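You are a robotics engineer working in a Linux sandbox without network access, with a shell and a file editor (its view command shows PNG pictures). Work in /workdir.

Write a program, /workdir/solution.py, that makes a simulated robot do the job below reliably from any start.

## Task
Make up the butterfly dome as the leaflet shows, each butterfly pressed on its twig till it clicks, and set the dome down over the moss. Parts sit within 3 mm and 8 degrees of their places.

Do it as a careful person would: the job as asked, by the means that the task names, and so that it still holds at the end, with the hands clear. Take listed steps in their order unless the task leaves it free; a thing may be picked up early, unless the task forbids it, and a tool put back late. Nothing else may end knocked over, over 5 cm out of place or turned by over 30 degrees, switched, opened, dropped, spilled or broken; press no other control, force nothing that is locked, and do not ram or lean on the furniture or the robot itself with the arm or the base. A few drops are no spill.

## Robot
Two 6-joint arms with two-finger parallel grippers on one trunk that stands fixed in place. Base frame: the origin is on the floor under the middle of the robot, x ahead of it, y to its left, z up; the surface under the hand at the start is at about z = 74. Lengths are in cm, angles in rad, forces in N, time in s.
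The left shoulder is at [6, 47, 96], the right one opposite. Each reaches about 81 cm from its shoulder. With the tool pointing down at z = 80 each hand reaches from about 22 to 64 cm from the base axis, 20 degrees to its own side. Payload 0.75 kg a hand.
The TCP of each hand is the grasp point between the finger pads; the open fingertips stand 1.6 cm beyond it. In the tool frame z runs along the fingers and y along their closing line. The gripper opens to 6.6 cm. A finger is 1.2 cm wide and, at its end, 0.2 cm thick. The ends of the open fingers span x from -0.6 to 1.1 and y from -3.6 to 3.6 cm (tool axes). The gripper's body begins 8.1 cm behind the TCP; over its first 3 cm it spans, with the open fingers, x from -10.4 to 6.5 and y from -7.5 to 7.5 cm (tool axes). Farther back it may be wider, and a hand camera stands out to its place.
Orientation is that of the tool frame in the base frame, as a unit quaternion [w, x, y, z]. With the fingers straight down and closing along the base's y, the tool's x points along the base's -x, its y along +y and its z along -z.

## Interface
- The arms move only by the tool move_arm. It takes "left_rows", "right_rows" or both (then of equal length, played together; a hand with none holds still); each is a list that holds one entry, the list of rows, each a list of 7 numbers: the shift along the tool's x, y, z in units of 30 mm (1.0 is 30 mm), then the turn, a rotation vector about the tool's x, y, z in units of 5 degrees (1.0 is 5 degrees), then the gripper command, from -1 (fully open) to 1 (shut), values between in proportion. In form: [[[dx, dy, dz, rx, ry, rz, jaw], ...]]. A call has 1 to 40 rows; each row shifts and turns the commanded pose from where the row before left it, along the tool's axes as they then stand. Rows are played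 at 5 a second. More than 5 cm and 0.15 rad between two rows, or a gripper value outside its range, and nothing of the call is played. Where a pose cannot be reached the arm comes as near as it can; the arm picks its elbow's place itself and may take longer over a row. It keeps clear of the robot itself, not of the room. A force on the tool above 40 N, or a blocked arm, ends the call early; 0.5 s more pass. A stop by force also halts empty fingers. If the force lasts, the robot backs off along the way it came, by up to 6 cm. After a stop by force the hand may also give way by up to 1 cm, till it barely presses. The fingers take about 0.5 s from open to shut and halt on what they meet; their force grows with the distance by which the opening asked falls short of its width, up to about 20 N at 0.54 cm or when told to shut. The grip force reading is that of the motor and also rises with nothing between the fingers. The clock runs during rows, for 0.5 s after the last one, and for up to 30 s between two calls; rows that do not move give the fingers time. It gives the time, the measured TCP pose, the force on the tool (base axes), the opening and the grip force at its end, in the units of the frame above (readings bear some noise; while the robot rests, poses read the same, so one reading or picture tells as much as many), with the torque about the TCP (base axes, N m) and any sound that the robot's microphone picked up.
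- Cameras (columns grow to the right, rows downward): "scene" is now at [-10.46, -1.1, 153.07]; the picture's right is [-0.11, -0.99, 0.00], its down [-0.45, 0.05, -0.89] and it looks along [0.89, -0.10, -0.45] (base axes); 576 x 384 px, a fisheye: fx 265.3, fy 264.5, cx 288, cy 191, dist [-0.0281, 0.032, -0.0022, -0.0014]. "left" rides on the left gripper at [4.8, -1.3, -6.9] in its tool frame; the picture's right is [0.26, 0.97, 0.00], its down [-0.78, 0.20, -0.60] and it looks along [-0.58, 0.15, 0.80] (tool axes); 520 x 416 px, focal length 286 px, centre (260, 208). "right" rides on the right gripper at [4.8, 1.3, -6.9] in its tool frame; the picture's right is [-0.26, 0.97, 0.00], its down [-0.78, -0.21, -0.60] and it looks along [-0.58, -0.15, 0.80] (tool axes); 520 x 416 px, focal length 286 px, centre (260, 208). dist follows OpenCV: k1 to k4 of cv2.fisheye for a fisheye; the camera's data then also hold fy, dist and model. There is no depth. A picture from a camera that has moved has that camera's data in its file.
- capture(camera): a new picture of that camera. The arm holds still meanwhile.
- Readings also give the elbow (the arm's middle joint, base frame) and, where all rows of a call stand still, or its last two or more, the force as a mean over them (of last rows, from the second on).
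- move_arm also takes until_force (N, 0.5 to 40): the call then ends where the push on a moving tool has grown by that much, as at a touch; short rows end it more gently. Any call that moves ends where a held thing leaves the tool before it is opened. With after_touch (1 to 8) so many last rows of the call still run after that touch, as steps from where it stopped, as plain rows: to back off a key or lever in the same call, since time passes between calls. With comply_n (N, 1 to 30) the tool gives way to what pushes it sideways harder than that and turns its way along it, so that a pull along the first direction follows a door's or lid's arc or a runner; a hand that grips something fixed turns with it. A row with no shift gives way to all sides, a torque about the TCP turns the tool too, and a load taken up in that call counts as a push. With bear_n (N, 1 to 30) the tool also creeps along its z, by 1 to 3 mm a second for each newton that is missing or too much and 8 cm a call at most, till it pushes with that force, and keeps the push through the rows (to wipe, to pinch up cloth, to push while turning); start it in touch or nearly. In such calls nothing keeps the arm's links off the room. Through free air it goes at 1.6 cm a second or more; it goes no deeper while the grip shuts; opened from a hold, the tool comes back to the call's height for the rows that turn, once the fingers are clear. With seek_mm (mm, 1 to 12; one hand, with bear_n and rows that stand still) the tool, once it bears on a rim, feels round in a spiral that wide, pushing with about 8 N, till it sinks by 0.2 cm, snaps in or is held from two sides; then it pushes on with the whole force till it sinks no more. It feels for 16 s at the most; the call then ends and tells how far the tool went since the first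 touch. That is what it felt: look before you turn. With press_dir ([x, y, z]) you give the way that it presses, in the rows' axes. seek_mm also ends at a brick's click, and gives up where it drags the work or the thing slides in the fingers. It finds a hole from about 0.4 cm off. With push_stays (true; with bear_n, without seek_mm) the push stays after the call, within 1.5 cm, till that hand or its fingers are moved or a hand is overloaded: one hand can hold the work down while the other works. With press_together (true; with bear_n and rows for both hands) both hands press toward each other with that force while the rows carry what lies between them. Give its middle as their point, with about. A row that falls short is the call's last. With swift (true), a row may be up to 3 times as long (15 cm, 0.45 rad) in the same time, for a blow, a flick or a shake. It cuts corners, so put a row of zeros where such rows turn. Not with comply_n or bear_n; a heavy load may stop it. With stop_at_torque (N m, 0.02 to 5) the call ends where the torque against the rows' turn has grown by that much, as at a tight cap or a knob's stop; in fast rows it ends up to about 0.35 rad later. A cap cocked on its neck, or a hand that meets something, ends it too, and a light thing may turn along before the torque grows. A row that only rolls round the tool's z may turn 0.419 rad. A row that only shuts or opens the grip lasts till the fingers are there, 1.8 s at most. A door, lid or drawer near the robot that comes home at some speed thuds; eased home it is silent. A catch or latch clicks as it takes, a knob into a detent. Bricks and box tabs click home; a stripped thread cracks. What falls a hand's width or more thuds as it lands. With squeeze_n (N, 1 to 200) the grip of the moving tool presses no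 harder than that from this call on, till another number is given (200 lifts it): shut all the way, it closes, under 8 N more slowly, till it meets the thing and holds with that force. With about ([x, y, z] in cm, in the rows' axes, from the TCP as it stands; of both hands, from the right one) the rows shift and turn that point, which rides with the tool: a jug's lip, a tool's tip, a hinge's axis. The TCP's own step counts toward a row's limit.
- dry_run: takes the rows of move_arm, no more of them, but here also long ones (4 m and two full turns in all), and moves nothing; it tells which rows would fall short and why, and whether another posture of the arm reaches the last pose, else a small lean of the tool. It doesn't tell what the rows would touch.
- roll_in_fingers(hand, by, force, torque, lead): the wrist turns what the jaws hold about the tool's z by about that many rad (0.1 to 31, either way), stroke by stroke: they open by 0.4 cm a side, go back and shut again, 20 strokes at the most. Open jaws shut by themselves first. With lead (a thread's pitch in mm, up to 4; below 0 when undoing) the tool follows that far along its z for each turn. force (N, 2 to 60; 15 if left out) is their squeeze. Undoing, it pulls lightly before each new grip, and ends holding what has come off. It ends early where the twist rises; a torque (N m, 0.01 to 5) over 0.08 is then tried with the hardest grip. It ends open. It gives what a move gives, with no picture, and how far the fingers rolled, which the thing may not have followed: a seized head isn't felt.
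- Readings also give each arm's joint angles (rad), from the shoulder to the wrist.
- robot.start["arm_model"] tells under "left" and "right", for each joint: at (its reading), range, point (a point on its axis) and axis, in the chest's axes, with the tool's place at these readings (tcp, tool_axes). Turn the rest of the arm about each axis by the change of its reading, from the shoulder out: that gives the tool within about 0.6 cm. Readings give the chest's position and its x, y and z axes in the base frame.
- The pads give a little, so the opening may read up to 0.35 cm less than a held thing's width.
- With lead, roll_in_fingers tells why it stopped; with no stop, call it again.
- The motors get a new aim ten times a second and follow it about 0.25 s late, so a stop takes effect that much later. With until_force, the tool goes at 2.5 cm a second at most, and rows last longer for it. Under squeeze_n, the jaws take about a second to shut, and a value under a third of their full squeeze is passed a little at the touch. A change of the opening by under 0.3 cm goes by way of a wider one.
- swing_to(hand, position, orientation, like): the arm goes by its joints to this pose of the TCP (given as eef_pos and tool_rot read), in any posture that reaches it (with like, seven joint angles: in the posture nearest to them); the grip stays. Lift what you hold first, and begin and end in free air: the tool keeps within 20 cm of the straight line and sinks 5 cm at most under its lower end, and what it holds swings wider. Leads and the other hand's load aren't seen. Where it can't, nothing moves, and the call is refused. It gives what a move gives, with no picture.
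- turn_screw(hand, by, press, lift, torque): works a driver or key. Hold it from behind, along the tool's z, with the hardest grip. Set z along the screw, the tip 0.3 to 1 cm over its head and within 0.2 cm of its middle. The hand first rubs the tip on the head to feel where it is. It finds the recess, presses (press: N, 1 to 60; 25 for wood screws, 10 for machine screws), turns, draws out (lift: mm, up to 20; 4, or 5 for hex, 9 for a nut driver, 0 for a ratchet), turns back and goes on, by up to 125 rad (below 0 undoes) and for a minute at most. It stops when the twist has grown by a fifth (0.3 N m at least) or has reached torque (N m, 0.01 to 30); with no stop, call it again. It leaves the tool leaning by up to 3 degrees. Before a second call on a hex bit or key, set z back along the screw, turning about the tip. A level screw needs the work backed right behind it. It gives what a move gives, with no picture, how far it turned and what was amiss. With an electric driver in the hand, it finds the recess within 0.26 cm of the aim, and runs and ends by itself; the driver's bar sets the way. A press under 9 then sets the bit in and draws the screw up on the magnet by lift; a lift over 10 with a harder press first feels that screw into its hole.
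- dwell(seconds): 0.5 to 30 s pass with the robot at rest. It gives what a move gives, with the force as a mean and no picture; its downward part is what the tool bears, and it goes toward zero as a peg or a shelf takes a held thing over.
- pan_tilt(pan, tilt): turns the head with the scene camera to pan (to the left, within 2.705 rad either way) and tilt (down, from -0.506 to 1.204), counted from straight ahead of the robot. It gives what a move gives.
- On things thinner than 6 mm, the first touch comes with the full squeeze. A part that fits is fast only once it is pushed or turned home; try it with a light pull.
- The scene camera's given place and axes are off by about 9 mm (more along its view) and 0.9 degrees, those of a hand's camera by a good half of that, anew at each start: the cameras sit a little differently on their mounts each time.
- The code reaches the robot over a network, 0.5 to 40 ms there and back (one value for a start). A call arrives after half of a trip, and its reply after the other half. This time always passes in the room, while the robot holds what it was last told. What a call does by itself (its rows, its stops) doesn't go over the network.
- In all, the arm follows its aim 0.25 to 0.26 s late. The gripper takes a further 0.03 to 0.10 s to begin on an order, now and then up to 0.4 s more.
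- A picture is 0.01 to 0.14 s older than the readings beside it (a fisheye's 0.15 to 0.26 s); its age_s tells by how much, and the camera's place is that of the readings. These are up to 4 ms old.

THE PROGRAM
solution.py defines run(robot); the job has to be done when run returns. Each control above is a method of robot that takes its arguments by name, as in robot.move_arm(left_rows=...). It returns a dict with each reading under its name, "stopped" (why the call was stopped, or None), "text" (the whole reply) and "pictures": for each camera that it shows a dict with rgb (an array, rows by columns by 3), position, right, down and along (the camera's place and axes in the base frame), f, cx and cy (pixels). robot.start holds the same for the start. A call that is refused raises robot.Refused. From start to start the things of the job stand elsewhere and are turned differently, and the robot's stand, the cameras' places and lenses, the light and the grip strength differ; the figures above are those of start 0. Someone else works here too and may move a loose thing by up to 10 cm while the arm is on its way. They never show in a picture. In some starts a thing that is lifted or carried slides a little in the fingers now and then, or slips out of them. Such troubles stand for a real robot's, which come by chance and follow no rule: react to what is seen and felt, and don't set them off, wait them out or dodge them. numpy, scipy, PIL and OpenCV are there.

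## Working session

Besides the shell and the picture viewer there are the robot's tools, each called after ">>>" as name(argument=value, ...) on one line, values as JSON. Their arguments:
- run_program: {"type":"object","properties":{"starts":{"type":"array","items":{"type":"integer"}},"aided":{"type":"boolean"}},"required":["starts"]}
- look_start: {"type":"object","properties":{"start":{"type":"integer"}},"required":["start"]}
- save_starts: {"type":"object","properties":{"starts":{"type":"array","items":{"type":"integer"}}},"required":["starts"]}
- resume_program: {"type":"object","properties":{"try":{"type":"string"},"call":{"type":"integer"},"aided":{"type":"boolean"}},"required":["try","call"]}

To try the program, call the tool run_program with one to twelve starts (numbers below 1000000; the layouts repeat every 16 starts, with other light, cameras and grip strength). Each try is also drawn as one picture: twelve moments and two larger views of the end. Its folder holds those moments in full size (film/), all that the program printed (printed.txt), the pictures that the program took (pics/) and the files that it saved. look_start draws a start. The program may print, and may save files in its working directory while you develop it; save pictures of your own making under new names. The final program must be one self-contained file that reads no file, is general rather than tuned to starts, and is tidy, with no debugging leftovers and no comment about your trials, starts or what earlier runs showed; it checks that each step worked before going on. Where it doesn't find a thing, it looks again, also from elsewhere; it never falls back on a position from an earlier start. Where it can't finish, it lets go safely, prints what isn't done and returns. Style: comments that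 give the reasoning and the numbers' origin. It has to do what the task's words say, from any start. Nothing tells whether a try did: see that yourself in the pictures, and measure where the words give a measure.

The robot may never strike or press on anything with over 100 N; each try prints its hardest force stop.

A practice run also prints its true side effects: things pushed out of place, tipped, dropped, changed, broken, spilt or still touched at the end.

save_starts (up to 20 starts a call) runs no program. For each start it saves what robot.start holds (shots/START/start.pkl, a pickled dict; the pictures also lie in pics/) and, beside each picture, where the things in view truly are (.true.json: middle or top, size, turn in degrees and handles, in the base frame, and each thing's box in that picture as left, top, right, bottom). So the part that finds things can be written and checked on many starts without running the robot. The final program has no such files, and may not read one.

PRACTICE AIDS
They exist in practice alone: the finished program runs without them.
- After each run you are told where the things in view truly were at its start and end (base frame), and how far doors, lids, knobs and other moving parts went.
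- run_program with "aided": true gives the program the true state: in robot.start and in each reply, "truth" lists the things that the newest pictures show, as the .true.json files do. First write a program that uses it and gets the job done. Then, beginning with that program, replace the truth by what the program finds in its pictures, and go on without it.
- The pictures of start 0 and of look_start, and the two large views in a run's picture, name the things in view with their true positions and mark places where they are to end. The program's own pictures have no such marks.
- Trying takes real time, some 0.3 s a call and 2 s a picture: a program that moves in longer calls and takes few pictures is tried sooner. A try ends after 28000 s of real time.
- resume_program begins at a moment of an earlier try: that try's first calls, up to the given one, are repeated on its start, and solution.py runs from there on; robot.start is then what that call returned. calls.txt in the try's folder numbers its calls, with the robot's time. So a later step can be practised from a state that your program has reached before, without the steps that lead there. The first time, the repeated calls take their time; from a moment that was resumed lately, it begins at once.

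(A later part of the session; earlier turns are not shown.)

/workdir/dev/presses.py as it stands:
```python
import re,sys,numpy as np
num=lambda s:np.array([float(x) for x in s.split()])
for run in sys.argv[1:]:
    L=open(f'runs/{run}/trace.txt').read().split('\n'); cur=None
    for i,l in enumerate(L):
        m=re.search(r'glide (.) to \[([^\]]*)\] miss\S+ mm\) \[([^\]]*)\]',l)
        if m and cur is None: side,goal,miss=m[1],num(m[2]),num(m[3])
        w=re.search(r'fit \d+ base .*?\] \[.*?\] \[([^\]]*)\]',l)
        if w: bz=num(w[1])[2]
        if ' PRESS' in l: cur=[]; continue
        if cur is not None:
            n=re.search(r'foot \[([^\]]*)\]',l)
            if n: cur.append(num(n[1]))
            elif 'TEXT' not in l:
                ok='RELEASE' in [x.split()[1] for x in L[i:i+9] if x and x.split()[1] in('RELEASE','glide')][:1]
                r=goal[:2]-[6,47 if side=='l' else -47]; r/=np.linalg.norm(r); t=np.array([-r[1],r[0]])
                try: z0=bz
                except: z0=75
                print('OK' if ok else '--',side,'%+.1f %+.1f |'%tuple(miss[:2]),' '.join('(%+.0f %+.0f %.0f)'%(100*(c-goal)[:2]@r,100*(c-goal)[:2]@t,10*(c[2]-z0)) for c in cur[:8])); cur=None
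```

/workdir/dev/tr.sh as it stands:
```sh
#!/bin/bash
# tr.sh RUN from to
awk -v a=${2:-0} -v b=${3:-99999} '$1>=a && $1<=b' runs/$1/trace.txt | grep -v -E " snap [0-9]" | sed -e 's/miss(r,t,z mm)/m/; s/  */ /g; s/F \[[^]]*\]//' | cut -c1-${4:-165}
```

>>> run_program(starts=[18,20,21,22,25,26,11,12,13,39,35,47], aided=true)

```text
start 18: the program ran to its end; ended at 1194 s after 672 calls; force stops 0; side effects: none; picture: runs/022_start18/film.png
truly, at the start (base frame, cm): toadstool middle [66.1, 15.3, 76.1], turned -103.0 degrees; toadstool middle [30.5, 22.3, 76.1], turned 33.0 degrees; crystal point middle [37.2, 8.1, 77.8], turned -48.0 degrees; long twig middle [39.0, 14.5, 79.9], turned -90.0 degrees; long twig middle [51.0, 14.5, 79.9], turned -90.0 degrees; short twig middle [57.0, 14.5, 78.2], turned -90.0 degrees; short twig middle [45.0, 14.5, 78.2], turned -90.0 degrees; clear dome middle [58.1, -22.4, 83.3], turned -116.0 degrees; blue butterfly middle [45.1, -16.5, 77.0], turned -90.0 degrees; orange butterfly middle [37.6, -25.0, 77.0], turned -90.0 degrees; yellow butterfly middle [37.6, -16.5, 77.0], turned -90.0 degrees; pink butterfly middle [45.1, -25.0, 77.0], turned -90.0 degrees; mossy base middle [49.5, -1.5, 76.3], turned -90.0 degrees; butterfly dome project board middle [48.5, -1.5, 75.3], turned -90.0 degrees
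truly, at the end (base frame, cm): toadstool middle [44.8, -1.6, 78.3], turned -114.0 degrees; crystal point middle [54.5, -1.5, 78.9], turned -32.0 degrees; long twig middle [52.0, -4.6, 80.9], turned -138.0 degrees; long twig middle [52.0, 1.6, 80.9], turned -102.0 degrees; short twig middle [47.4, 1.9, 79.2], turned -102.0 degrees; short twig middle [47.4, -5.0, 79.2], turned 165.0 degrees; clear dome middle [49.4, -1.5, 84.9], turned -101.0 degrees; blue butterfly middle [52.1, 1.6, 85.8], turned -90.0 degrees; orange butterfly middle [52.1, -4.6, 85.8], turned -89.0 degrees; yellow butterfly middle [47.5, 1.9, 82.4], turned -91.0 degrees; pink butterfly middle [47.5, -5.0, 82.4], turned -90.0 degrees

start 20: the program ran to its end; ended at 1192 s after 678 calls; force stops 0; side effects: none; picture: runs/022_start20/film.png
truly, at the start (base frame, cm): toadstool middle [33.6, 2.7, 77.2], turned 100.0 degrees; toadstool middle [39.6, 35.6, 77.2], turned -45.0 degrees; crystal point middle [50.7, 35.8, 77.8], turned -52.0 degrees; long twig middle [39.0, 19.5, 79.9], turned -90.0 degrees; long twig middle [51.0, 19.5, 79.9], turned -90.0 degrees; short twig middle [57.0, 19.5, 78.2], turned -90.0 degrees; short twig middle [45.0, 19.5, 78.2], turned -90.0 degrees; clear dome middle [56.8, -16.5, 83.3], turned -90.0 degrees; blue butterfly middle [45.1, -11.5, 77.0], turned -90.0 degrees; orange butterfly middle [37.6, -20.0, 77.0], turned -90.0 degrees; yellow butterfly middle [37.6, -11.5, 77.0], turned -90.0 degrees; pink butterfly middle [45.1, -20.0, 77.0], turned -90.0 degrees; mossy base middle [49.5, 3.5, 76.3], turned -90.0 degrees; butterfly dome project board middle [48.5, 3.5, 75.3], turned -90.0 degrees
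truly, at the end (base frame, cm): toadstool middle [49.3, 3.6, 78.3], turned 86.0 degrees; toadstool middle [44.8, 3.5, 78.3], turned 152.0 degrees; crystal point middle [54.5, 3.5, 78.9], turned 150.0 degrees; long twig middle [52.0, 0.5, 80.9], turned 133.0 degrees; long twig middle [51.9, 6.7, 80.9], turned -99.0 degrees; short twig middle [47.3, 6.9, 79.2], turned -128.0 degrees; short twig middle [47.4, 0.2, 79.2], turned 162.0 degrees; clear dome middle [49.5, 3.8, 84.9], turned -82.0 degrees; blue butterfly middle [52.0, 6.7, 85.8], turned -89.0 degrees; orange butterfly middle [52.0, 0.5, 85.8], turned -90.0 degrees; yellow butterfly middle [47.4, 6.9, 82.4], turned -89.0 degrees; pink butterfly middle [47.4, 0.2, 82.4], turned -89.0 degrees

start 21: the program ran to its end; ended at 1226 s after 718 calls; force stops 0; side effects: none; picture: runs/022_start21/film.png
truly, at the start (base frame, cm): toadstool middle [43.4, 23.2, 77.2], turned -21.0 degrees; toadstool middle [51.8, 36.0, 77.2], turned -9.0 degrees; crystal point middle [61.7, 16.9, 77.8], turned -29.0 degrees; long twig middle [39.0, 19.5, 79.9], turned -90.0 degrees; long twig middle [51.0, 19.5, 79.9], turned -90.0 degrees; short twig middle [57.0, 19.5, 78.2], turned -90.0 degrees; short twig middle [45.0, 19.5, 78.2], turned -90.0 degrees; clear dome middle [56.8, -16.5, 83.3], turned -90.0 degrees; blue butterfly middle [45.1, -11.5, 77.0], turned -90.0 degrees; orange butterfly middle [37.6, -20.0, 77.0], turned -90.0 degrees; yellow butterfly middle [37.6, -11.5, 77.0], turned -90.0 degrees; pink butterfly middle [45.1, -20.0, 77.0], turned -90.0 degrees; mossy base middle [49.5, 3.5, 76.3], turned -90.0 degrees; butterfly dome project board middle [48.5, 3.5, 75.3], turned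 -90.0 degrees
truly, at the end (base frame, cm): toadstool middle [44.7, 3.5, 78.3], turned 9.0 degrees; toadstool middle [49.2, 3.5, 78.3], turned -167.0 degrees; crystal point middle [54.4, 3.5, 78.9], turned -31.0 degrees; long twig middle [51.9, 0.4, 80.9], turned 134.0 degrees; long twig middle [51.9, 6.7, 80.9], turned 148.0 degrees; short twig middle [47.4, 7.0, 79.2], turned -103.0 degrees; short twig middle [47.4, 0.1, 79.2], turned 167.0 degrees; clear dome middle [49.6, 3.4, 84.9], turned -59.0 degrees; blue butterfly middle [52.0, 6.7, 85.8], turned -89.0 degrees; orange butterfly middle [52.0, 0.4, 85.8], turned -91.0 degrees; yellow butterfly middle [47.4, 7.0, 82.4], turned -89.0 degrees; pink butterfly middle [47.4, 0.1, 82.4], turned -90.0 degrees

start 22: the program ran to its end; ended at 1301 s after 684 calls; force stops 0; side effects: none; picture: runs/022_start22/film.png
truly, at the start (base frame, cm): toadstool middle [30.0, 16.2, 77.2], turned -171.0 degrees; toadstool middle [55.7, 11.0, 77.2], turned 102.0 degrees; crystal point middle [55.3, 26.1, 77.8], turned 179.0 degrees; long twig middle [34.0, 19.5, 79.9], turned -90.0 degrees; long twig middle [46.0, 19.5, 79.9], turned -90.0 degrees; short twig middle [52.0, 19.5, 78.2], turned -90.0 degrees; short twig middle [40.0, 19.5, 78.2], turned -90.0 degrees; clear dome middle [51.8, -16.5, 83.3], turned -90.0 degrees; blue butterfly middle [40.1, -11.5, 77.0], turned -90.0 degrees; orange butterfly middle [32.6, -20.0, 77.0], turned -90.0 degrees; yellow butterfly middle [32.6, -11.5, 77.0], turned -90.0 degrees; pink butterfly middle [40.1, -20.0, 77.0], turned -90.0 degrees; mossy base middle [44.5, 3.5, 76.3], turned -90.0 degrees; butterfly dome project board middle [43.5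, 3.5, 75.3], turned -90.0 degrees; butterfly dome leaflet middle [75.4, 5.3, 87.3], turned -100.0 degrees
truly, at the end (base frame, cm): crystal point middle [49.7, 3.5, 78.9], turned 149.0 degrees; long twig middle [47.2, 6.5, 80.9], turned 153.0 degrees; long twig middle [47.1, 0.4, 80.9], turned -57.0 degrees; clear dome middle [51.8, -16.5, 83.3], turned -90.0 degrees; blue butterfly middle [47.2, 6.5, 85.8], turned -89.0 degrees; orange butterfly middle [38.4, -6.2, 76.1], turned -57.0 degrees; yellow butterfly middle [42.6, 6.8, 82.4], turned -89.0 degrees; pink butterfly middle [42.6, 0.1, 82.4], turned -90.0 degrees
Trouble: the right arm doesn't reach that far.
Trouble: the orange butterfly can't be gripped.
Trouble: the orange butterfly can't be gripped.
Trouble: the orange butterfly can't be gripped.
Trouble: the orange butterfly can't be gripped.
Trouble: the orange butterfly can't be gripped.
Trouble: the orange butterfly can't be gripped.
Trouble: the orange butterfly can't be gripped.
Trouble: the orange butterfly can't be gripped.
Trouble: the orange butterfly can't be gripped.
Not done: orange butterfly on the rear right twig.
Not done: dome over the moss.

start 25: the program ran to its end; ended at 1248 s after 686 calls; force stops 0; side effects: none; picture: runs/022_start25/film.png
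truly, at the start (base frame, cm): toadstool middle [30.5, 32.5, 77.2], turned -141.0 degrees; toadstool middle [26.8, 24.0, 76.1], turned 44.0 degrees; crystal point middle [51.7, 33.0, 77.8], turned -55.0 degrees; long twig middle [34.0, 19.5, 79.9], turned -90.0 degrees; long twig middle [46.0, 19.5, 79.9], turned -90.0 degrees; short twig middle [52.0, 19.5, 78.2], turned -90.0 degrees; short twig middle [40.0, 19.5, 78.2], turned -90.0 degrees; clear dome middle [51.8, -16.5, 83.3], turned -90.0 degrees; blue butterfly middle [40.1, -11.5, 77.0], turned -90.0 degrees; orange butterfly middle [32.6, -20.0, 77.0], turned -90.0 degrees; yellow butterfly middle [32.6, -11.5, 77.0], turned -90.0 degrees; pink butterfly middle [40.1, -20.0, 77.0], turned -90.0 degrees; mossy base middle [44.5, 3.5, 76.3], turned -90.0 degrees; butterfly dome project board middle [43.5, 3.5, 75.3], turned -90.0 degrees; purple t-shirt middle [62.5, 54.4, 77.5], its own corners (two of the hem, then the upper outer ends) [[66.8, 54.4, 74.5], [62.5, 56.0, 74.5], [57.6, 62.4, 74.5], [63.5, 43.8, 74.7]], the middle of its top edge [57.4, 52.0, 74.5], 20% lying open; shirt basket middle [62.0, 54.0, 76.5], turned -90.0 degrees
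truly, at the end (base frame, cm): toadstool middle [44.4, 3.4, 78.3], turned -39.0 degrees; toadstool middle [39.9, 3.4, 78.3], turned 173.0 degrees; crystal point middle [49.6, 3.4, 78.9], turned 150.0 degrees; long twig middle [47.0, 6.5, 80.9], turned 142.0 degrees; long twig middle [47.1, 0.3, 80.9], turned 130.0 degrees; short twig middle [42.5, 0.0, 79.2], turned -83.0 degrees; short twig middle [42.4, 6.8, 79.2], turned 33.0 degrees; clear dome middle [44.5, 3.4, 84.9], turned -71.0 degrees; blue butterfly middle [47.0, 6.5, 85.8], turned -89.0 degrees; orange butterfly middle [47.1, 0.3, 85.8], turned -90.0 degrees; yellow butterfly middle [42.5, 6.8, 82.4], turned -88.0 degrees; pink butterfly middle [42.6, 0.0, 82.4], turned -91.0 degrees

start 26: the program ran to its end; ended at 1173 s after 672 calls; force stops 0; side effects: none; picture: runs/022_start26/film.png
truly, at the start (base frame, cm): toadstool middle [65.3, 21.1, 76.1], turned 63.0 degrees; toadstool middle [30.3, 1.9, 76.1], turned 48.0 degrees; crystal point middle [55.3, 10.8, 77.8], turned -51.0 degrees; long twig middle [39.0, 14.5, 79.9], turned -90.0 degrees; long twig middle [51.0, 14.5, 79.9], turned -90.0 degrees; short twig middle [57.0, 14.5, 78.2], turned -90.0 degrees; short twig middle [45.0, 14.5, 78.2], turned -90.0 degrees; clear dome middle [56.8, -21.5, 83.3], turned -90.0 degrees; blue butterfly middle [45.1, -16.5, 77.0], turned -90.0 degrees; orange butterfly middle [37.6, -25.0, 77.0], turned -90.0 degrees; yellow butterfly middle [37.6, -16.5, 77.0], turned -90.0 degrees; pink butterfly middle [45.1, -25.0, 77.0], turned -90.0 degrees; mossy base middle [49.5, -1.5, 76.3], turned -90.0 degrees; butterfly dome project board middle [48.5, -1.5, 75.3], turned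 -90.0 degrees
truly, at the end (base frame, cm): toadstool middle [44.7, -1.4, 78.3], turned 38.0 degrees; long twig middle [52.0, -4.4, 80.9], turned -116.0 degrees; long twig middle [51.9, 1.8, 80.9], turned -97.0 degrees; short twig middle [47.3, 2.0, 79.2], turned -109.0 degrees; short twig middle [47.3, -4.8, 79.2], turned 168.0 degrees; clear dome middle [49.3, -1.4, 84.9], turned -74.0 degrees; blue butterfly middle [51.9, 1.8, 85.8], turned -88.0 degrees; orange butterfly middle [52.0, -4.4, 85.8], turned -89.0 degrees; yellow butterfly middle [47.3, 2.0, 82.4], turned -89.0 degrees; pink butterfly middle [47.4, -4.8, 82.4], turned -89.0 degrees

start 11: the program ran to its end; ended at 1215 s after 686 calls; force stops 0; side effects: none; picture: runs/022_start11/film.png
truly, at the start (base frame, cm): toadstool middle [61.3, 4.8, 77.2], turned 159.0 degrees; toadstool middle [60.2, -4.3, 77.2], turned 73.0 degrees; crystal point middle [29.5, -11.3, 76.7], turned 49.0 degrees; long twig middle [39.0, 4.5, 79.9], turned -90.0 degrees; long twig middle [51.0, 4.5, 79.9], turned -90.0 degrees; short twig middle [57.0, 4.5, 78.2], turned -90.0 degrees; short twig middle [45.0, 4.5, 78.2], turned -90.0 degrees; clear dome middle [56.8, -31.5, 83.3], turned -90.0 degrees; blue butterfly middle [45.1, -26.5, 77.0], turned -90.0 degrees; orange butterfly middle [37.6, -35.0, 77.0], turned -90.0 degrees; yellow butterfly middle [37.6, -26.5, 77.0], turned -90.0 degrees; pink butterfly middle [45.1, -35.0, 77.0], turned -90.0 degrees; mossy base middle [49.5, -11.5, 76.3], turned -90.0 degrees; butterfly dome project board middle [48.5, -11.5, 75.3], turned -90.0 degrees
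truly, at the end (base frame, cm): toadstool middle [45.0, -11.3, 78.3], turned -160.0 degrees; toadstool middle [49.4, -11.3, 78.3], turned 79.0 degrees; crystal point middle [54.6, -11.3, 78.9], turned -91.0 degrees; long twig middle [52.2, -14.4, 80.9], turned -108.0 degrees; long twig middle [52.2, -8.2, 80.9], turned -101.0 degrees; short twig middle [47.6, -7.9, 79.2], turned -102.0 degrees; short twig middle [47.6, -14.7, 79.2], turned -90.0 degrees; clear dome middle [49.8, -11.3, 84.9], turned -71.0 degrees; blue butterfly middle [52.3, -8.2, 85.8], turned -90.0 degrees; orange butterfly middle [52.2, -14.4, 85.8], turned -89.0 degrees; yellow butterfly middle [47.6, -7.9, 82.4], turned -90.0 degrees; pink butterfly middle [47.6, -14.7, 82.4], turned -89.0 degrees

start 12: the program ran to its end; ended at 1202 s after 680 calls; force stops 0; side effects: none; picture: runs/022_start12/film.png
truly, at the start (base frame, cm): toadstool middle [36.5, 22.3, 77.2], turned -17.0 degrees; toadstool middle [63.8, -0.3, 77.2], turned -42.0 degrees; crystal point middle [45.9, 9.0, 77.8], turned -71.0 degrees; long twig middle [39.0, 14.5, 79.9], turned -90.0 degrees; long twig middle [51.0, 14.5, 79.9], turned -90.0 degrees; short twig middle [57.0, 14.5, 78.2], turned -90.0 degrees; short twig middle [45.0, 14.5, 78.2], turned -90.0 degrees; clear dome middle [59.4, -26.4, 83.3], turned 95.0 degrees; blue butterfly middle [45.1, -16.5, 77.0], turned -90.0 degrees; orange butterfly middle [37.6, -25.0, 77.0], turned -90.0 degrees; yellow butterfly middle [37.6, -16.5, 77.0], turned -90.0 degrees; pink butterfly middle [45.1, -25.0, 77.0], turned -90.0 degrees; mossy base middle [49.5, -1.5, 76.3], turned -90.0 degrees; butterfly dome project board middle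 [48.5, -1.5, 75.3], turned -90.0 degrees
truly, at the end (base frame, cm): toadstool middle [45.0, -1.6, 78.3], turned 11.0 degrees; crystal point middle [54.7, -1.5, 78.9], turned -92.0 degrees; long twig middle [52.2, -4.6, 80.9], turned -124.0 degrees; long twig middle [52.1, 1.6, 80.9], turned -93.0 degrees; short twig middle [47.6, 1.8, 79.2], turned -102.0 degrees; short twig middle [47.6, -4.9, 79.2], turned 162.0 degrees; clear dome middle [49.6, -1.7, 84.9], turned 89.0 degrees; blue butterfly middle [52.2, 1.6, 85.8], turned -90.0 degrees; orange butterfly middle [52.3, -4.6, 85.8], turned -89.0 degrees; yellow butterfly middle [47.6, 1.8, 82.4], turned -89.0 degrees; pink butterfly middle [47.7, -5.0, 82.4], turned -90.0 degrees

start 13: the program ran to its end; ended at 1837 s after 1088 calls; force stops 2, the hardest at 41 N; side effects: none; picture: runs/022_start13/film.png
truly, at the start (base frame, cm): toadstool middle [44.2, 33.8, 75.3], turned 175.0 degrees; toadstool middle [57.5, -7.8, 77.2], turned -95.0 degrees; crystal point middle [55.4, 16.5, 77.8], turned -146.0 degrees; long twig middle [34.0, 14.5, 79.9], turned -90.0 degrees; long twig middle [46.0, 14.5, 79.9], turned -90.0 degrees; short twig middle [52.0, 14.5, 78.2], turned -90.0 degrees; short twig middle [40.0, 14.5, 78.2], turned -90.0 degrees; clear dome middle [54.4, -25.9, 83.3], turned -94.0 degrees; blue butterfly middle [40.1, -16.5, 77.0], turned -90.0 degrees; orange butterfly middle [32.6, -25.0, 77.0], turned -90.0 degrees; yellow butterfly middle [32.6, -16.5, 77.0], turned -90.0 degrees; pink butterfly middle [40.1, -25.0, 77.0], turned -90.0 degrees; mossy base middle [44.5, -1.5, 76.3], turned -90.0 degrees; butterfly dome project board middle [43.5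, -1.5, 75.3], turned -90.0 degrees; butterfly dome leaflet middle [74.2, 6.3, 87.3], turned -88.0 degrees
truly, at the end (base frame, cm): toadstool middle [40.0, -1.2, 78.3], turned -13.0 degrees; toadstool middle [44.4, -1.2, 78.3], turned -50.0 degrees; crystal point middle [49.6, -1.3, 78.9], turned -87.0 degrees; long twig middle [47.1, -4.4, 80.9], turned -106.0 degrees; long twig middle [47.2, 1.8, 80.9], turned -96.0 degrees; short twig middle [42.6, 2.1, 79.2], turned -102.0 degrees; short twig middle [42.5, -4.7, 79.2], turned 167.0 degrees; clear dome middle [44.5, -1.3, 84.9], turned -69.0 degrees; blue butterfly middle [47.3, 1.8, 85.8], turned -90.0 degrees; orange butterfly middle [47.1, -4.4, 85.8], turned -91.0 degrees; yellow butterfly middle [42.7, 2.1, 82.4], turned -91.0 degrees; pink butterfly middle [42.5, -4.7, 82.4], turned -91.0 degrees
Trouble: the right arm was stopped: stopped in row 3 (right hand): the force on the tool passed its limit at 41 N (the readings are from after the stop); the commanded pose is now the measured one.
Trouble: the toadstool can't be put there as it is held.

start 39: the program ran to its end; ended at 1357 s after 757 calls; force stops 0; side effects: none; picture: runs/022_start39/film.png
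truly, at the start (base frame, cm): toadstool middle [28.1, 14.1, 77.2], turned -157.0 degrees; toadstool middle [60.3, 11.0, 76.1], turned -72.0 degrees; crystal point middle [25.6, 11.6, 74.8], turned 37.0 degrees; long twig middle [34.0, 14.5, 79.9], turned -90.0 degrees; long twig middle [46.0, 14.5, 79.9], turned -90.0 degrees; short twig middle [52.0, 14.5, 78.2], turned -90.0 degrees; short twig middle [40.0, 14.5, 78.2], turned -90.0 degrees; clear dome middle [51.8, -21.5, 83.3], turned -90.0 degrees; blue butterfly middle [40.1, -16.5, 77.0], turned -90.0 degrees; orange butterfly middle [32.6, -25.0, 77.0], turned -90.0 degrees; yellow butterfly middle [32.6, -16.5, 77.0], turned -90.0 degrees; pink butterfly middle [40.1, -25.0, 77.0], turned -90.0 degrees; mossy base middle [44.5, -1.5, 76.3], turned -90.0 degrees; butterfly dome project board middle [43.5, -1.5, 75.3], turned -90.0 degrees; purple t-shirt middle [62.5, 49.4, 77.5], its own corners (two of the hem, then the upper outer ends) [[66.8, 49.4, 74.5], [62.5, 51.0, 74.5], [57.6, 57.4, 74.5], [63.5, 38.8, 74.7]], the middle of its top edge [57.4, 47.0, 74.5], 20% lying open
truly, at the end (base frame, cm): toadstool middle [44.2, -1.3, 78.3], turned 180.0 degrees; toadstool middle [39.8, -1.4, 78.3], turned -127.0 degrees; crystal point middle [49.4, -1.3, 78.9], turned -149.0 degrees; long twig middle [47.0, -4.4, 80.9], turned -121.0 degrees; long twig middle [46.9, 1.8, 80.9], turned 0.0 degrees; short twig middle [42.3, 2.0, 79.2], turned -110.0 degrees; short twig middle [42.4, -4.7, 79.2], turned 152.0 degrees; clear dome middle [44.5, -1.4, 84.9], turned -68.0 degrees; blue butterfly middle [46.9, 1.8, 85.8], turned -89.0 degrees; orange butterfly middle [47.0, -4.4, 85.8], turned -90.0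 degrees; yellow butterfly middle [42.3, 2.0, 82.4], turned -91.0 degrees; pink butterfly middle [42.4, -4.7, 82.4], turned -90.0 degrees

start 35: the program ran to its end; ended at 1241 s after 717 calls; force stops 0; side effects: none; picture: runs/022_start35/film.png
truly, at the start (base frame, cm): toadstool middle [30.5, -13.4, 75.1], turned 113.0 degrees; toadstool middle [39.8, 27.6, 76.1], turned -59.0 degrees; crystal point middle [37.1, 2.3, 77.8], turned -92.0 degrees; long twig middle [39.0, 9.5, 79.9], turned -90.0 degrees; long twig middle [51.0, 9.5, 79.9], turned -90.0 degrees; short twig middle [57.0, 9.5, 78.2], turned -90.0 degrees; short twig middle [45.0, 9.5, 78.2], turned -90.0 degrees; clear dome middle [56.8, -26.5, 83.3], turned -90.0 degrees; blue butterfly middle [45.1, -21.5, 77.0], turned -90.0 degrees; orange butterfly middle [37.6, -30.0, 77.0], turned -90.0 degrees; yellow butterfly middle [37.6, -21.5, 77.0], turned -90.0 degrees; pink butterfly middle [45.1, -30.0, 77.0], turned -90.0 degrees; mossy base middle [49.5, -6.5, 76.3], turned -90.0 degrees; butterfly dome project board middle [48.5, -6.5, 75.3], turned -90.0 degrees
truly, at the end (base frame, cm): toadstool middle [45.0, -6.4, 78.3], turned -93.0 degrees; toadstool middle [49.4, -6.4, 78.3], turned 154.0 degrees; crystal point middle [54.6, -6.4, 78.9], turned -89.0 degrees; long twig middle [52.1, -9.4, 80.9], turned -106.0 degrees; long twig middle [52.1, -3.3, 80.9], turned -98.0 degrees; short twig middle [47.5, -3.0, 79.2], turned -103.0 degrees; short twig middle [47.5, -9.8, 79.2], turned -84.0 degrees; clear dome middle [49.7, -6.4, 84.9], turned -71.0 degrees; blue butterfly middle [52.2, -3.3, 85.8], turned -91.0 degrees; orange butterfly middle [52.2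, -9.4, 85.8], turned -90.0 degrees; yellow butterfly middle [47.6, -3.0, 82.4], turned -91.0 degrees; pink butterfly middle [47.6, -9.8, 82.4], turned -89.0 degrees

start 47: the program ran to its end; ended at 3392 s after 1931 calls; force stops 0; side effects: none; picture: runs/022_start47/film.png
truly, at the start (base frame, cm): toadstool middle [44.6, 17.1, 77.2], turned 12.0 degrees; toadstool middle [44.6, -3.8, 77.2], turned -128.0 degrees; crystal point middle [61.9, 19.3, 77.8], turned 178.0 degrees; long twig middle [49.0, 14.5, 79.9], turned -90.0 degrees; long twig middle [61.0, 14.5, 79.9], turned -90.0 degrees; short twig middle [67.0, 14.5, 78.2], turned -90.0 degrees; short twig middle [55.0, 14.5, 78.2], turned -90.0 degrees; clear dome middle [66.8, -21.5, 83.3], turned -90.0 degrees; blue butterfly middle [55.1, -16.5, 77.0], turned -90.0 degrees; orange butterfly middle [47.6, -25.0, 77.0], turned -90.0 degrees; yellow butterfly middle [47.6, -16.5, 77.0], turned -90.0 degrees; pink butterfly middle [55.1, -25.0, 77.0], turned -90.0 degrees; mossy base middle [59.5, -1.5, 76.3], turned -90.0 degrees; butterfly dome project board middle [58.5, -1.5, 75.3], turned -90.0 degrees
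truly, at the end (base frame, cm): toadstool middle [54.9, -1.4, 78.3], turned 32.0 degrees; toadstool middle [59.4, -1.4, 78.3], turned -85.0 degrees; crystal point middle [64.7, -1.5, 78.9], turned -145.0 degrees; long twig middle [62.1, -4.6, 80.9], turned -137.0 degrees; long twig middle [64.3, 6.3, 77.1], turned -21.0 degrees; short twig middle [57.6, -4.8, 79.2], turned -88.0 degrees; short twig middle [57.6, 2.0, 79.2], turned -81.0 degrees; clear dome middle [66.8, -21.5, 83.3], turned -90.0 degrees; blue butterfly middle [61.3, 0.3, 78.6], turned -91.0 degrees; orange butterfly middle [62.2, -4.6, 85.8], turned -92.0 degrees; yellow butterfly middle [57.6, 1.9, 82.4], turned -91.0 degrees; pink butterfly middle [57.6, -4.8, 82.4], turned -91.0 degrees
Trouble: the right arm was stopped: it fell short.
Trouble: the left arm was stopped: it fell short.
Trouble: the long twig can't be put there as it is held.
Trouble: the blue butterfly can't be put there as it is held.
Trouble: the robot refused move_arm: row 2 steps farther than a row can; nothing moved.
Trouble: the blue butterfly won't go home.
Trouble: the blue butterfly can't be put there as it is held.
Trouble: the blue butterfly can't be gripped.
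Trouble: the blue butterfly can't be gripped.
Trouble: the blue butterfly can't be gripped.
Trouble: the blue butterfly can't be gripped.
Trouble: the blue butterfly can't be gripped.
Trouble: the blue butterfly can't be gripped.
Trouble: the blue butterfly can't be gripped.
Trouble: the blue butterfly can't be gripped.
Trouble: the blue butterfly can't be gripped.
Trouble: the blue butterfly can't be gripped.
Not done: blue butterfly on the rear left twig.
Not done: dome over the moss.
```

```bash
cd /workdir; cp -r src tmp/src_run022; grep -E "FAILED" runs/022_start22/trace.txt | head -4; T=$(grep -m1 "PLAN orange" runs/022_start22/trace.txt | cut -d' ' -f1); dev/tr.sh 022_start22 $T $((T+75)) 170 | head -40; for n in 18 20 21 22 25 26 11 12 13 39 35 47; do python3 dev/presses.py 022_start$n | cut -c1-2 | tr -d '\n'; echo; done
```

```text
1070 FAILED the right arm was stopped: it fell short
1070 FAILED the right arm doesn't reach that far
1070 FAILED the right arm doesn't reach that far
1070 FAILED the right arm doesn't reach that far
1034 travel right [ 42.13 -23.46 111.03] tilt 12 head 43 miss [ 0.15 -0.03 -0.28] q [ 0.56 0.11 1.28 0.04 1.54 -0.2 ] call 578
1034 fit 203 dome [0.71] [55] [ 51.95 -16.72 75.03] lean 0.1 yaw -0 moved [-0.03 -0.02 -0. ] | truth err [ 0.16 -0.23 -0.02] tilt 0 yaw 0.0
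1034 PLAN orange butterfly on the rear right twig from [ 32.62 -20.09 77.26] 0.83 right [ 32.61 -20.39 77.98] tilt 40 head 33 orange b 0.1s
1034 GRASP call 579
1040 travel left [ 33.34 35.25 111.7 ] tilt -3 head -23 miss [0.19 0.08 0.05] q [-0.4 -0.15 1.55 0. 1.8 0. ] call 580
1050 travel right [ 29.64 -22.3 82.2 ] tilt 40 head 33 miss [-0.04 0.08 -0.04] q [ 0.95 0.14 2.6 0.76 -0.35 -0.43] call 582
1050 fit 204 orange butterfly [0.9] [146] [ 32.83 -20.1 76.07] lean 0.9 yaw -0 moved [ 0.19 -0.01 0.15] | truth err [ 0.21 -0.11 -0.06] tilt 0 yaw 0.0
1052 glide r to [ 31.04 -21.58 80.02] m [4.1 1.8 3.5]  w 5.12 call 584
1054 glide r to [ 31.86 -21.04 78.88] m [2. 1.5 2.2]  w 5.12 call 585
1055 glide r to [ 32.51 -20.61 77.98] m [0.3 1.2 2. ]  w 5.12 call 586
1056 glide r to [ 32.95 -20.32 77.37] m [ 0.8 -0.3 0.8]  w 5.12 call 587
1059 jaw 0 -> 3.89 7.2 call 588
1060 jaw 0 -> 3.8 31.2 call 589
1060 LIFT call 589
1061 glide r to [ 32.83 -20.1 76.67] m [-0.4 0.2 -1.5]  w 3.8 call 590
1063 glide r to [ 32.83 -20.1 77.57] m [-1. -0.2 -2.7]  w 3.8 call 591
1065 glide r to [ 32.83 -20.1 79.07] m [-2. 0.3 -0.9]  w 3.8 call 592
1065 fit 205 orange butterfly [0.73] [218] [ 32.54 -20.33 79.13] lean 0.3 yaw -0 moved [-0.19 -0.13 0.16] | truth err [ 0.03 -0.23 0.1 ] tilt 0 yaw 0.0
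1065 BRING call 593
1070 TEXT ["right hand out of reach, approached as far as the arm can: row 20 (row 20: the arm can't take that pose from this posture; short by 0.4 cm and 0.0 rad)"]
1070 FAILED the right arm was stopped: it fell short
1070 LIFT call 594
1070 FAILED the right arm doesn't reach that far
1070 LIFT call 594
1070 FAILED the right arm doesn't reach that far
1070 LIFT call 594
1070 FAILED the right arm doesn't reach that far
1070 LIFT call 594
1070 FAILED the right arm doesn't reach that far
1070 RELEASE call 594
1072 TEXT ['heard: thud']
1072 jaw 5.1 -> 5.12 0.0 call 596
1072 FAILED the right arm doesn't reach that far
1072 RELEASE call 596
1073 FAILED the right arm doesn't reach that far
1073 RELEASE call 597
1075 glide r to [37.52 -7.28 89.08] m [4.2 1.7 4.1]  w 5.12 call 599
1077 glide r to [36.89 -8.08 90.26] m [2.6 1. 4.7]  w 5.12 call 600
1079 glide r to [35.41 -9.95 93.03] m [2.6 1.1 2.4]  w 5.12 call 601
1079 FORGET orange butterfly
OKOKOK--OKOKOKOKOKOKOKOKOK
OKOKOKOKOKOKOKOKOKOKOKOK
OKOKOK--OKOKOKOKOKOKOKOK------OK
OKOKOKOK--OKOK--OKOKOKOK
OK--OKOK--OKOKOKOKOKOKOKOKOK
--OKOKOKOKOK--OKOKOKOKOKOK
OKOKOK----OKOKOKOKOKOKOKOKOK
OKOKOKOKOKOKOKOK--OKOKOKOK
OK--OK----------OK--------------OKOK----OKOKOKOKOKOKOKOKOK
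OKOKOKOK--OK--------OKOKOKOKOKOK
--OKOK----OK----OKOKOKOKOKOKOK
OK----OK--OKOKOKOK----------OKOKOKOKOK--------OK--------------OK----------------------------OK--------------OK
```

```bash
cd /workdir; grep -E "PLAN|FAILED|CHECK|TEXT" runs/022_start47/trace.txt | sed 's/  */ /g; s/approached as far as the arm can//' | cut -c1-175 | head -75
```

```text
160 PLAN crystal in the rear hole from [61.74 19.51 77.93] 0.10 left [61.71 19.53 79.21] tilt 30 head -31 stopover 2.1s
214 CHECK stopover True [ 0.15 -0.05 0.03] lean 0.4 yaw 59
218 PLAN crystal in the rear hole from [46.56 5.63 77.82] 0.35 right [46.26 5.47 79.02] tilt 52 head 29 crystal 0.1s
301 CHECK crystal in the rear hole True [-0.07 -0.08 -0.04] lean 0.5 yaw 61
310 PLAN toadstool in the middle hole from [44.55 -3.61 78.55] 0.72 right [44.38 -3.57 78.89] tilt 40 head -15 toadstoo 0.4s
310 PLAN toadstool in the middle hole from [44.48 17.28 78.6 ] 0.66 left [44.23 17.5 78.89] tilt 52 head -40 toadstoo 0.3s
391 CHECK toadstool in the middle hole True [-0.01 -0.02 -0.03] lean 0.8 yaw 40
397 PLAN toadstool in the front hole from [44.48 17.28 78.6 ] 0.72 left [44.23 17.5 78.89] tilt 52 head -40 toadstoo 0.4s
479 CHECK toadstool in the front hole True [-0.02 0. -0.04] lean 0.2 yaw 21
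485 PLAN long twig in the rear right hole from [60.92 14.76 79.71] 0.61 left [60.89 15.07 82.91] tilt 53 head -84 long twi 0.2s
485 PLAN long twig in the rear right hole from [49. 14.83 79.53] 0.65 right [48.82 14.51 81.32] tilt 54 head 57 long twi 0.4s
510 TEXT ['right hand out of reach, : row 3 (row 3: joint 2 at its end (1 is at the shoulder); short by 0.4 cm and 0.0 rad)']
510 FAILED the right arm was stopped: it fell short
548 PLAN long twig in the rear right hole from [60.92 14.76 79.71] 0.61 left [60.89 15.07 82.91] tilt 53 head -84 long twi 0.3s
548 PLAN long twig in the rear right hole from [49.01 14.72 79.53] 0.64 left [48.68 14.97 82.7 ] tilt 58 head -38 long twi 0.5s
602 TEXT ['left hand out of reach, : row 1 (row 1: joint 2 at its end (1 is at the shoulder); short by 1.0 cm and 0.017 rad)']
602 FAILED the left arm was stopped: it fell short
643 TEXT ['left hand out of reach, : row 3 (row 3: joint 2 at its end (1 is at the shoulder); short by 0.3 cm and 0.0 rad)']
643 FAILED the left arm was stopped: it fell short
716 PLAN long twig in the rear right hole from [60.92 14.76 79.71] 0.60 left [60.89 15.07 82.91] tilt 53 head -84 long twi 0.3s
716 PLAN long twig in the rear right hole from [46.48 27.82 75.36] 0.47 left [48.04 30.59 75.86] tilt -33 head 61 long twi 0.2s
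754 FAILED the left arm doesn't reach that far
760 FAILED the long twig can't be put there as it is held
829 PLAN long twig in the rear right hole from [46.48 27.82 75.36] 0.47 left [48.04 30.59 75.86] tilt -33 head 61 long twi 0.2s
829 PLAN long twig in the rear right hole from [46.09 -7.83 75.28] 0.40 right [48.25 -9.82 76.06] tilt -7 head -42 long twi 0.2s
910 CHECK long twig in the rear right hole True [ 0.02 -0.02 0.02] lean 0.3 yaw -56
916 PLAN short twig in the front right hole from [66.98 14.73 77.83] 0.58 left [66.78 14.93 80.25] tilt 48 head -47 short tw 0.2s
916 PLAN short twig in the front right hole from [54.99 14.81 77.88] 0.58 left [55.03 15.08 80.31] tilt 48 head -98 short tw 0.3s
988 CHECK short twig in the front right hole True [ 0.05 -0.01 0. ] lean 0.2 yaw 9
995 PLAN long twig in the rear left hole from [46.09 -7.83 75.28] 0.18 right [46.89 -8.6 76.12] tilt 27 head 138 long twi 0.2s
1199 CHECK long twig in the rear left hole True [ 0.15 -0.01 -0.05] lean 0.6 yaw 16
1210 PLAN short twig in the front left hole from [54.99 14.81 77.88] 0.84 left [54.92 14.88 80.35] tilt 35 head -48 short tw 0.3s
1285 CHECK short twig in the front left hole True [ 0.02 -0.06 -0.03] lean 0.2 yaw -5
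1291 PLAN yellow butterfly on the front left twig from [ 47.6 -16.42 77.35] 0.55 right [ 47.52 -16.76 78.05] tilt 46 head 33 yellow b 0.1s
1363 TEXT ['heard: snap']
1371 CHECK yellow butterfly on the front left twig True [0.01 0.05 0.02] lean 1.0 yaw -2
1378 PLAN pink butterfly on the front right twig from [ 55.05 -24.74 77.43] 0.90 right [ 55.21 -24.93 78.17] tilt 25 head 33 pink but 0.1s
1442 TEXT ['heard: snap']
1450 CHECK pink butterfly on the front right twig True [0.04 0. 0.01] lean 1.2 yaw -2
1455 PLAN blue butterfly on the rear left twig from [ 54.98 -16.27 77.47] 0.22 right [ 55.09 -16.49 78.21] tilt 30 head 34 stopover 1.4s
1509 CHECK stopover True [ 0.41 -0.06 0.16] lean 0.6 yaw -1
1514 PLAN blue butterfly on the rear left twig from [46.91 -1.54 76.59] 0.84 left [46.76 -1.25 77.29] tilt 43 head -13 blue but 0.1s
1648 FAILED the left arm doesn't reach that far
1652 FAILED the blue butterfly can't be put there as it is held
1727 PLAN blue butterfly on the rear left twig from [47.33 27.93 76.37] 0.65 left [47.15 27.65 77.08] tilt 44 head 105 blue but 0.0s
1909 FAILED the blue butterfly won't go home
1923 FAILED the robot refused move_arm: row 2 steps farther than a row can; nothing moved
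1994 PLAN blue butterfly on the rear left twig from [46.65 5.21 76.32] 0.79 left [46.38 5.42 77.02] tilt 46 head 7 blue but 0.1s
2190 FAILED the blue butterfly won't go home
2364 FAILED the blue butterfly won't go home
2442 PLAN blue butterfly on the rear left twig from [47.5 28.27 76.35] 0.81 left [47.76 28.48 77.05] tilt 44 head -94 blue but 0.0s
2640 FAILED the blue butterfly won't go home
2644 FAILED the blue butterfly can't be put there as it is held
2654 FAILED the left arm doesn't reach that far
2654 FAILED the left arm doesn't reach that far
2654 FAILED the left arm doesn't reach that far
2697 PLAN blue butterfly on the rear left twig from [60.63 0.17 79.32] 0.00 left [59.81 0.04 79.33] tilt -60 head -154 blue but 0.0s
2697 PLAN orange butterfly on the rear right twig from [ 47.54 -24.75 77.31] 0.79 right [ 47.44 -25.11 78. ] tilt 48 head 33 orange b 0.0s
2763 TEXT ['heard: snap']
2770 CHECK orange butterfly on the rear right twig True [ 0. -0.05 0.03] lean 1.3 yaw -0
2777 PLAN blue butterfly on the rear left twig from [60.64 0.26 79.32] 0.00 left [59.83 0.12 79.33] tilt -60 head -153 blue but 0.0s
2777 FAILED the blue butterfly can't be gripped
2819 PLAN blue butterfly on the rear left twig from [60.99 0.41 79.1 ] 0.00 left [61.65 0.32 79.59] tilt -17 head 22 blue but 0.0s
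2819 FAILED the blue butterfly can't be gripped
2909 PLAN blue butterfly on the rear left twig from [60.97 0.34 78.94] 0.00 left [61.63 0.29 79.45] tilt -17 head 24 blue but 0.0s
2909 FAILED the blue butterfly can't be gripped
2997 PLAN blue butterfly on the rear left twig from [60.94 0.32 78.95] 0.00 left [61.63 0.31 79.41] tilt -21 head 27 blue but 0.0s
2997 FAILED the blue butterfly can't be gripped
3111 PLAN blue butterfly on the rear left twig from [60.95 0.35 78.94] 0.00 left [61.67 0.36 79.35] tilt -21 head 31 blue but 0.0s
3111 FAILED the blue butterfly can't be gripped
3201 PLAN blue butterfly on the rear left twig from [60.98 0.34 78.96] 0.00 left [61.62 0.27 79.48] tilt -16 head 23 blue but 0.0s
3201 FAILED the blue butterfly can't be gripped
3238 PLAN blue butterfly on the rear left twig from [61.31 0.23 78.73] 0.00 left [61.97 0.15 79.22] tilt -14 head 28 blue but 0.0s
3238 FAILED the blue butterfly can't be gripped
3271 PLAN blue butterfly on the rear left twig from [61.24 0.06 78.91] 0.00 left [60.43 0.26 78.92] tilt -60 head -177 blue but 0.0s
```

```bash
cd /workdir; dev/tr.sh 022_start47 1530 1650 165 | grep -v -E " base |long twig" | sed 's/call [0-9]*//' | head -75
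```

```text
1530 travel left [43.07 -0.41 81.29] tilt 43 head -13 miss [-0.1 -0.03 0.05] q [-1.08 0.8 1.37 0.99 0.67 -1.57] 
1530 fit 346 blue butterfly [0.9] [155] [46.77 -1.39 75.26] lean 0.6 yaw 19 moved [-0.14 0.14 0.01] | truth err [-0.25 0.21 0.13] tilt 0 yaw 20.0
1532 glide l to [44.43 -0.56 79.05] m [-1.9 -1. -0.9]  w 5.06 
1534 glide l to [45.45 -0.81 77.98] m [-1.8 -0.2 -0.1]  w 5.06 
1535 glide l to [46.27 -1.02 77.13] m [-0.2 -1.1 -1.4]  w 5.06 
1536 glide l to [46.81 -1.15 76.56] m [-0.5 0.2 -1. ]  w 5.06 
1538 jaw 0 -> 4.05 4.4 
1540 jaw 0 -> 3.94 19.7 
1540 LIFT 
1541 glide l to [46.77 -1.39 75.86] m [-0.6 1.2 -4.9]  w 3.94 
1543 glide l to [46.77 -1.39 76.76] m [-1.2 1.6 -3. ]  w 3.94 
1545 glide l to [46.77 -1.39 78.26] m [-1.6 0.1 -2.4]  w 3.94 
1545 fit 347 blue butterfly [0.83] [201] [46.82 -1.27 78.09] lean 2.0 yaw 20 moved [ 0.13 -0.02 0.03] | truth err [-0.22 0.21 0.06] tilt 2 yaw 21.0
1545 BRING 
1553 travel left [62.12 2.39 90.09] tilt 44 head -33 miss [-0.16 0.02 -0.33] q [-0.69 0.98 0.71 0.09 0.69 -0.18] 
1553 INSERT 
1553 POST_WATCHER 
1562 travel right [58.15 -8.13 92.08] tilt 47 head 71 miss [-0.03 -0.04 0.1 ] q [ 0.49 0.75 1.1 0.78 0.79 -1.18] 
1562 fit 351 blue butterfly [0.89 0.89] [198 45] [62.17 2.07 87.8 ] lean 0.6 yaw 1 moved [ 0.11 -0.02 -0.07] | truth err [-0.04 0.27 -0.03] tilt 1 yaw 2.0
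1562 WATCH offset [-0.11 0.12 2.87] lean 0.6
1564 glide l to [62.27 1.99 87.62] m [1. 1.1 2.5]  w 3.95 
1565 glide l to [62.27 1.99 87.02] m [-2.1 1.2 -6.4]  w 3.95 
1566 glide l to [62.27 1.99 86.42] m [-1.5 0.2 -2.4]  w 3.95 
1566 fit 356 blue butterfly [0.85 0.55] [196 53] [62.19 2.04 86.25] lean 0.8 yaw 1 moved [ 0.05 -0.05 -0.01] | truth err [-0.02 0.22 0.02] tilt 2 yaw 2.0
1566 WATCH offset [-0.11 0.13 1.3 ] lean 0.8
1568 glide l to [62.25 1.94 86.24] m [ 1.2 -1.5 1.8]  w 3.95 
1569 glide l to [62.25 1.94 86.18] m [ 0.6 -1.2 -0.3]  w 3.95 
1571 glide l to [62.25 1.94 86.12] m [ 1.1 -0.2 0.4]  w 3.95 
1573 glide l to [62.25 1.94 86.06] m [ 0.5 -0.7 0.8]  w 3.95 
1574 glide l to [62.25 1.94 86. ] m [0.3 0.9 1.7]  w 3.95 
1575 glide l to [62.25 1.94 85.94] m [ 1.7 -0.8 2. ]  w 3.95 
1575 PRESS 
1576 nudge [-0.03 0.06 -0.25] foot [62.44 1.77 86.14]  w 3.95 
1577 nudge [-0.07 0.06 -0.25] foot [62.38 1.84 86.14]  w 3.95 
1578 nudge [-0.05 0.04 -0.25] foot [62.43 1.8 86.13]  w 3.95 
1580 nudge [-0.06 0.05 -0.25] foot [62.35 1.85 86.14]  w 3.95 
1581 nudge [-0.04 0.03 -0.25] foot [62.36 1.85 86.14]  w 3.95 
1582 nudge [-0.04 0.03 -0.25] foot [62.38 1.82 86.13]  w 3.94 
1583 nudge [-0.05 0.04 -0.25] foot [62.39 1.83 86.12]  w 3.94 
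1586 glide l to [62.36 1.88 87.84] m [-2.3 -0.2 -6.3]  w 3.94 
1586 fit 361 blue butterfly [0.87 0.56] [198 52] [62.14 2.01 87.28] lean 1.5 yaw 1 moved [0.01 0.01 0. ] | truth err [ 0.01 0.13 -0.05] tilt 1 yaw 1.0
1586 WATCH offset [-0.23 0.06 2.33] lean 1.5
1588 glide l to [62.34 1.93 87.05] m [-1.5 -1.4 -0. ]  w 3.94 
1589 glide l to [62.34 1.93 86.45] m [0.3 0.9 2.5]  w 3.94 
1589 fit 366 blue butterfly [0.83 0.67] [197 52] [62.43 1.97 86.78] lean 0.6 yaw 1 moved [ 0.03 -0.01 0. ] | truth err [ 0.02 0.17 -0.05] tilt 1 yaw 1.0
1589 WATCH offset [ 0.08 -0. 1.84] lean 0.6
1591 glide l to [62.29 1.99 86.24] m [ 0.1 1.7 -0.9]  w 3.94 
1593 glide l to [62.29 1.99 86.18] m [ 0.4 0.9 -0.3]  w 3.94 
1594 PRESS 
1595 nudge [-0.02 0.01 -0.25] foot [62.41 1.88 86.13]  w 3.94 
1596 nudge [-0.04 0.04 -0.25] foot [62.46 1.82 86.11]  w 3.94 
1597 nudge [-0.06 0.06 -0.25] foot [62.42 1.83 86.11]  w 3.94 
1598 nudge [-0.05 0.06 -0.25] foot [62.41 1.82 86.11]  w 3.94 
1600 nudge [-0.04 0.06 -0.25] foot [62.31 1.88 86.1 ]  w 3.94 
1601 nudge [-0.01 0.04 -0.25] foot [62.32 1.85 86.1 ]  w 3.94 
1602 nudge [-0.01 0.05 -0.25] foot [62.36 1.82 86.09]  w 3.94 
1605 glide l to [62.36 1.88 87.84] m [-1.5 0.9 -4.9]  w 3.92 
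1605 fit 371 blue butterfly [0.87 0.64] [196 50] [62.24 2.08 87.46] lean 2.6 yaw 1 moved [-0.03 0.02 0.04] | truth err [0. 0.21 0.02] tilt 2 yaw 1.0
1605 WATCH offset [-0.07 0.12 2.52] lean 2.6
1606 glide l to [62.3 1.94 87.64] m [-0.2 -0.6 2.3]  w 3.92 
1608 glide l to [62.3 1.94 87.04] m [ 0.5 -0.5 2.2]  w 3.92 
1610 glide l to [62.3 1.94 86.44] m [-0.1 0.8 -1.7]  w 3.92 
1610 fit 376 blue butterfly [0.83 0.61] [197 54] [62.36 2. 86.32] lean 0.5 yaw 1 moved [ 0.06 -0.03 -0.01] | truth err [ 0.04 0.2 -0.01] tilt 1 yaw 1.0
1610 WATCH offset [0.06 0.05 1.39] lean 0.5
1612 glide l to [62.28 2.11 86.23] m [-0.3 -1.3 -2. ]  w 3.92 
1614 glide l to [62.28 2.11 86.17] m [-1. 0.5 -1.6]  w 3.92 
1615 PRESS 
1616 nudge [-0.01 -0.03 -0.25] foot [62.35 2.12 86. ]  w 3.92 
1617 nudge [-0.03 -0.01 -0.25] foot [62.45 2.08 86.01]  w 3.92 
1618 nudge [-0.06 0.01 -0.25] foot [62.49 2.05 86. ]  w 3.92 
1619 nudge [-0.07 0.02 -0.25] foot [62.51 2.03 86.01]  w 3.92 
1620 nudge [-0.08 0.03 -0.25] foot [62.46 2.06 86. ]  w 3.92 
1621 nudge [-0.06 0.02 -0.25] foot [62.45 2.05 86. ]  w 3.92 
1622 nudge [-0.06 0.02 -0.25] foot [62.51 1.99 85.98]  w 3.92 
1625 glide l to [62.57 1.88 87.83] m [-1.1 -0.1 -3.2]  w 3.92 
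```

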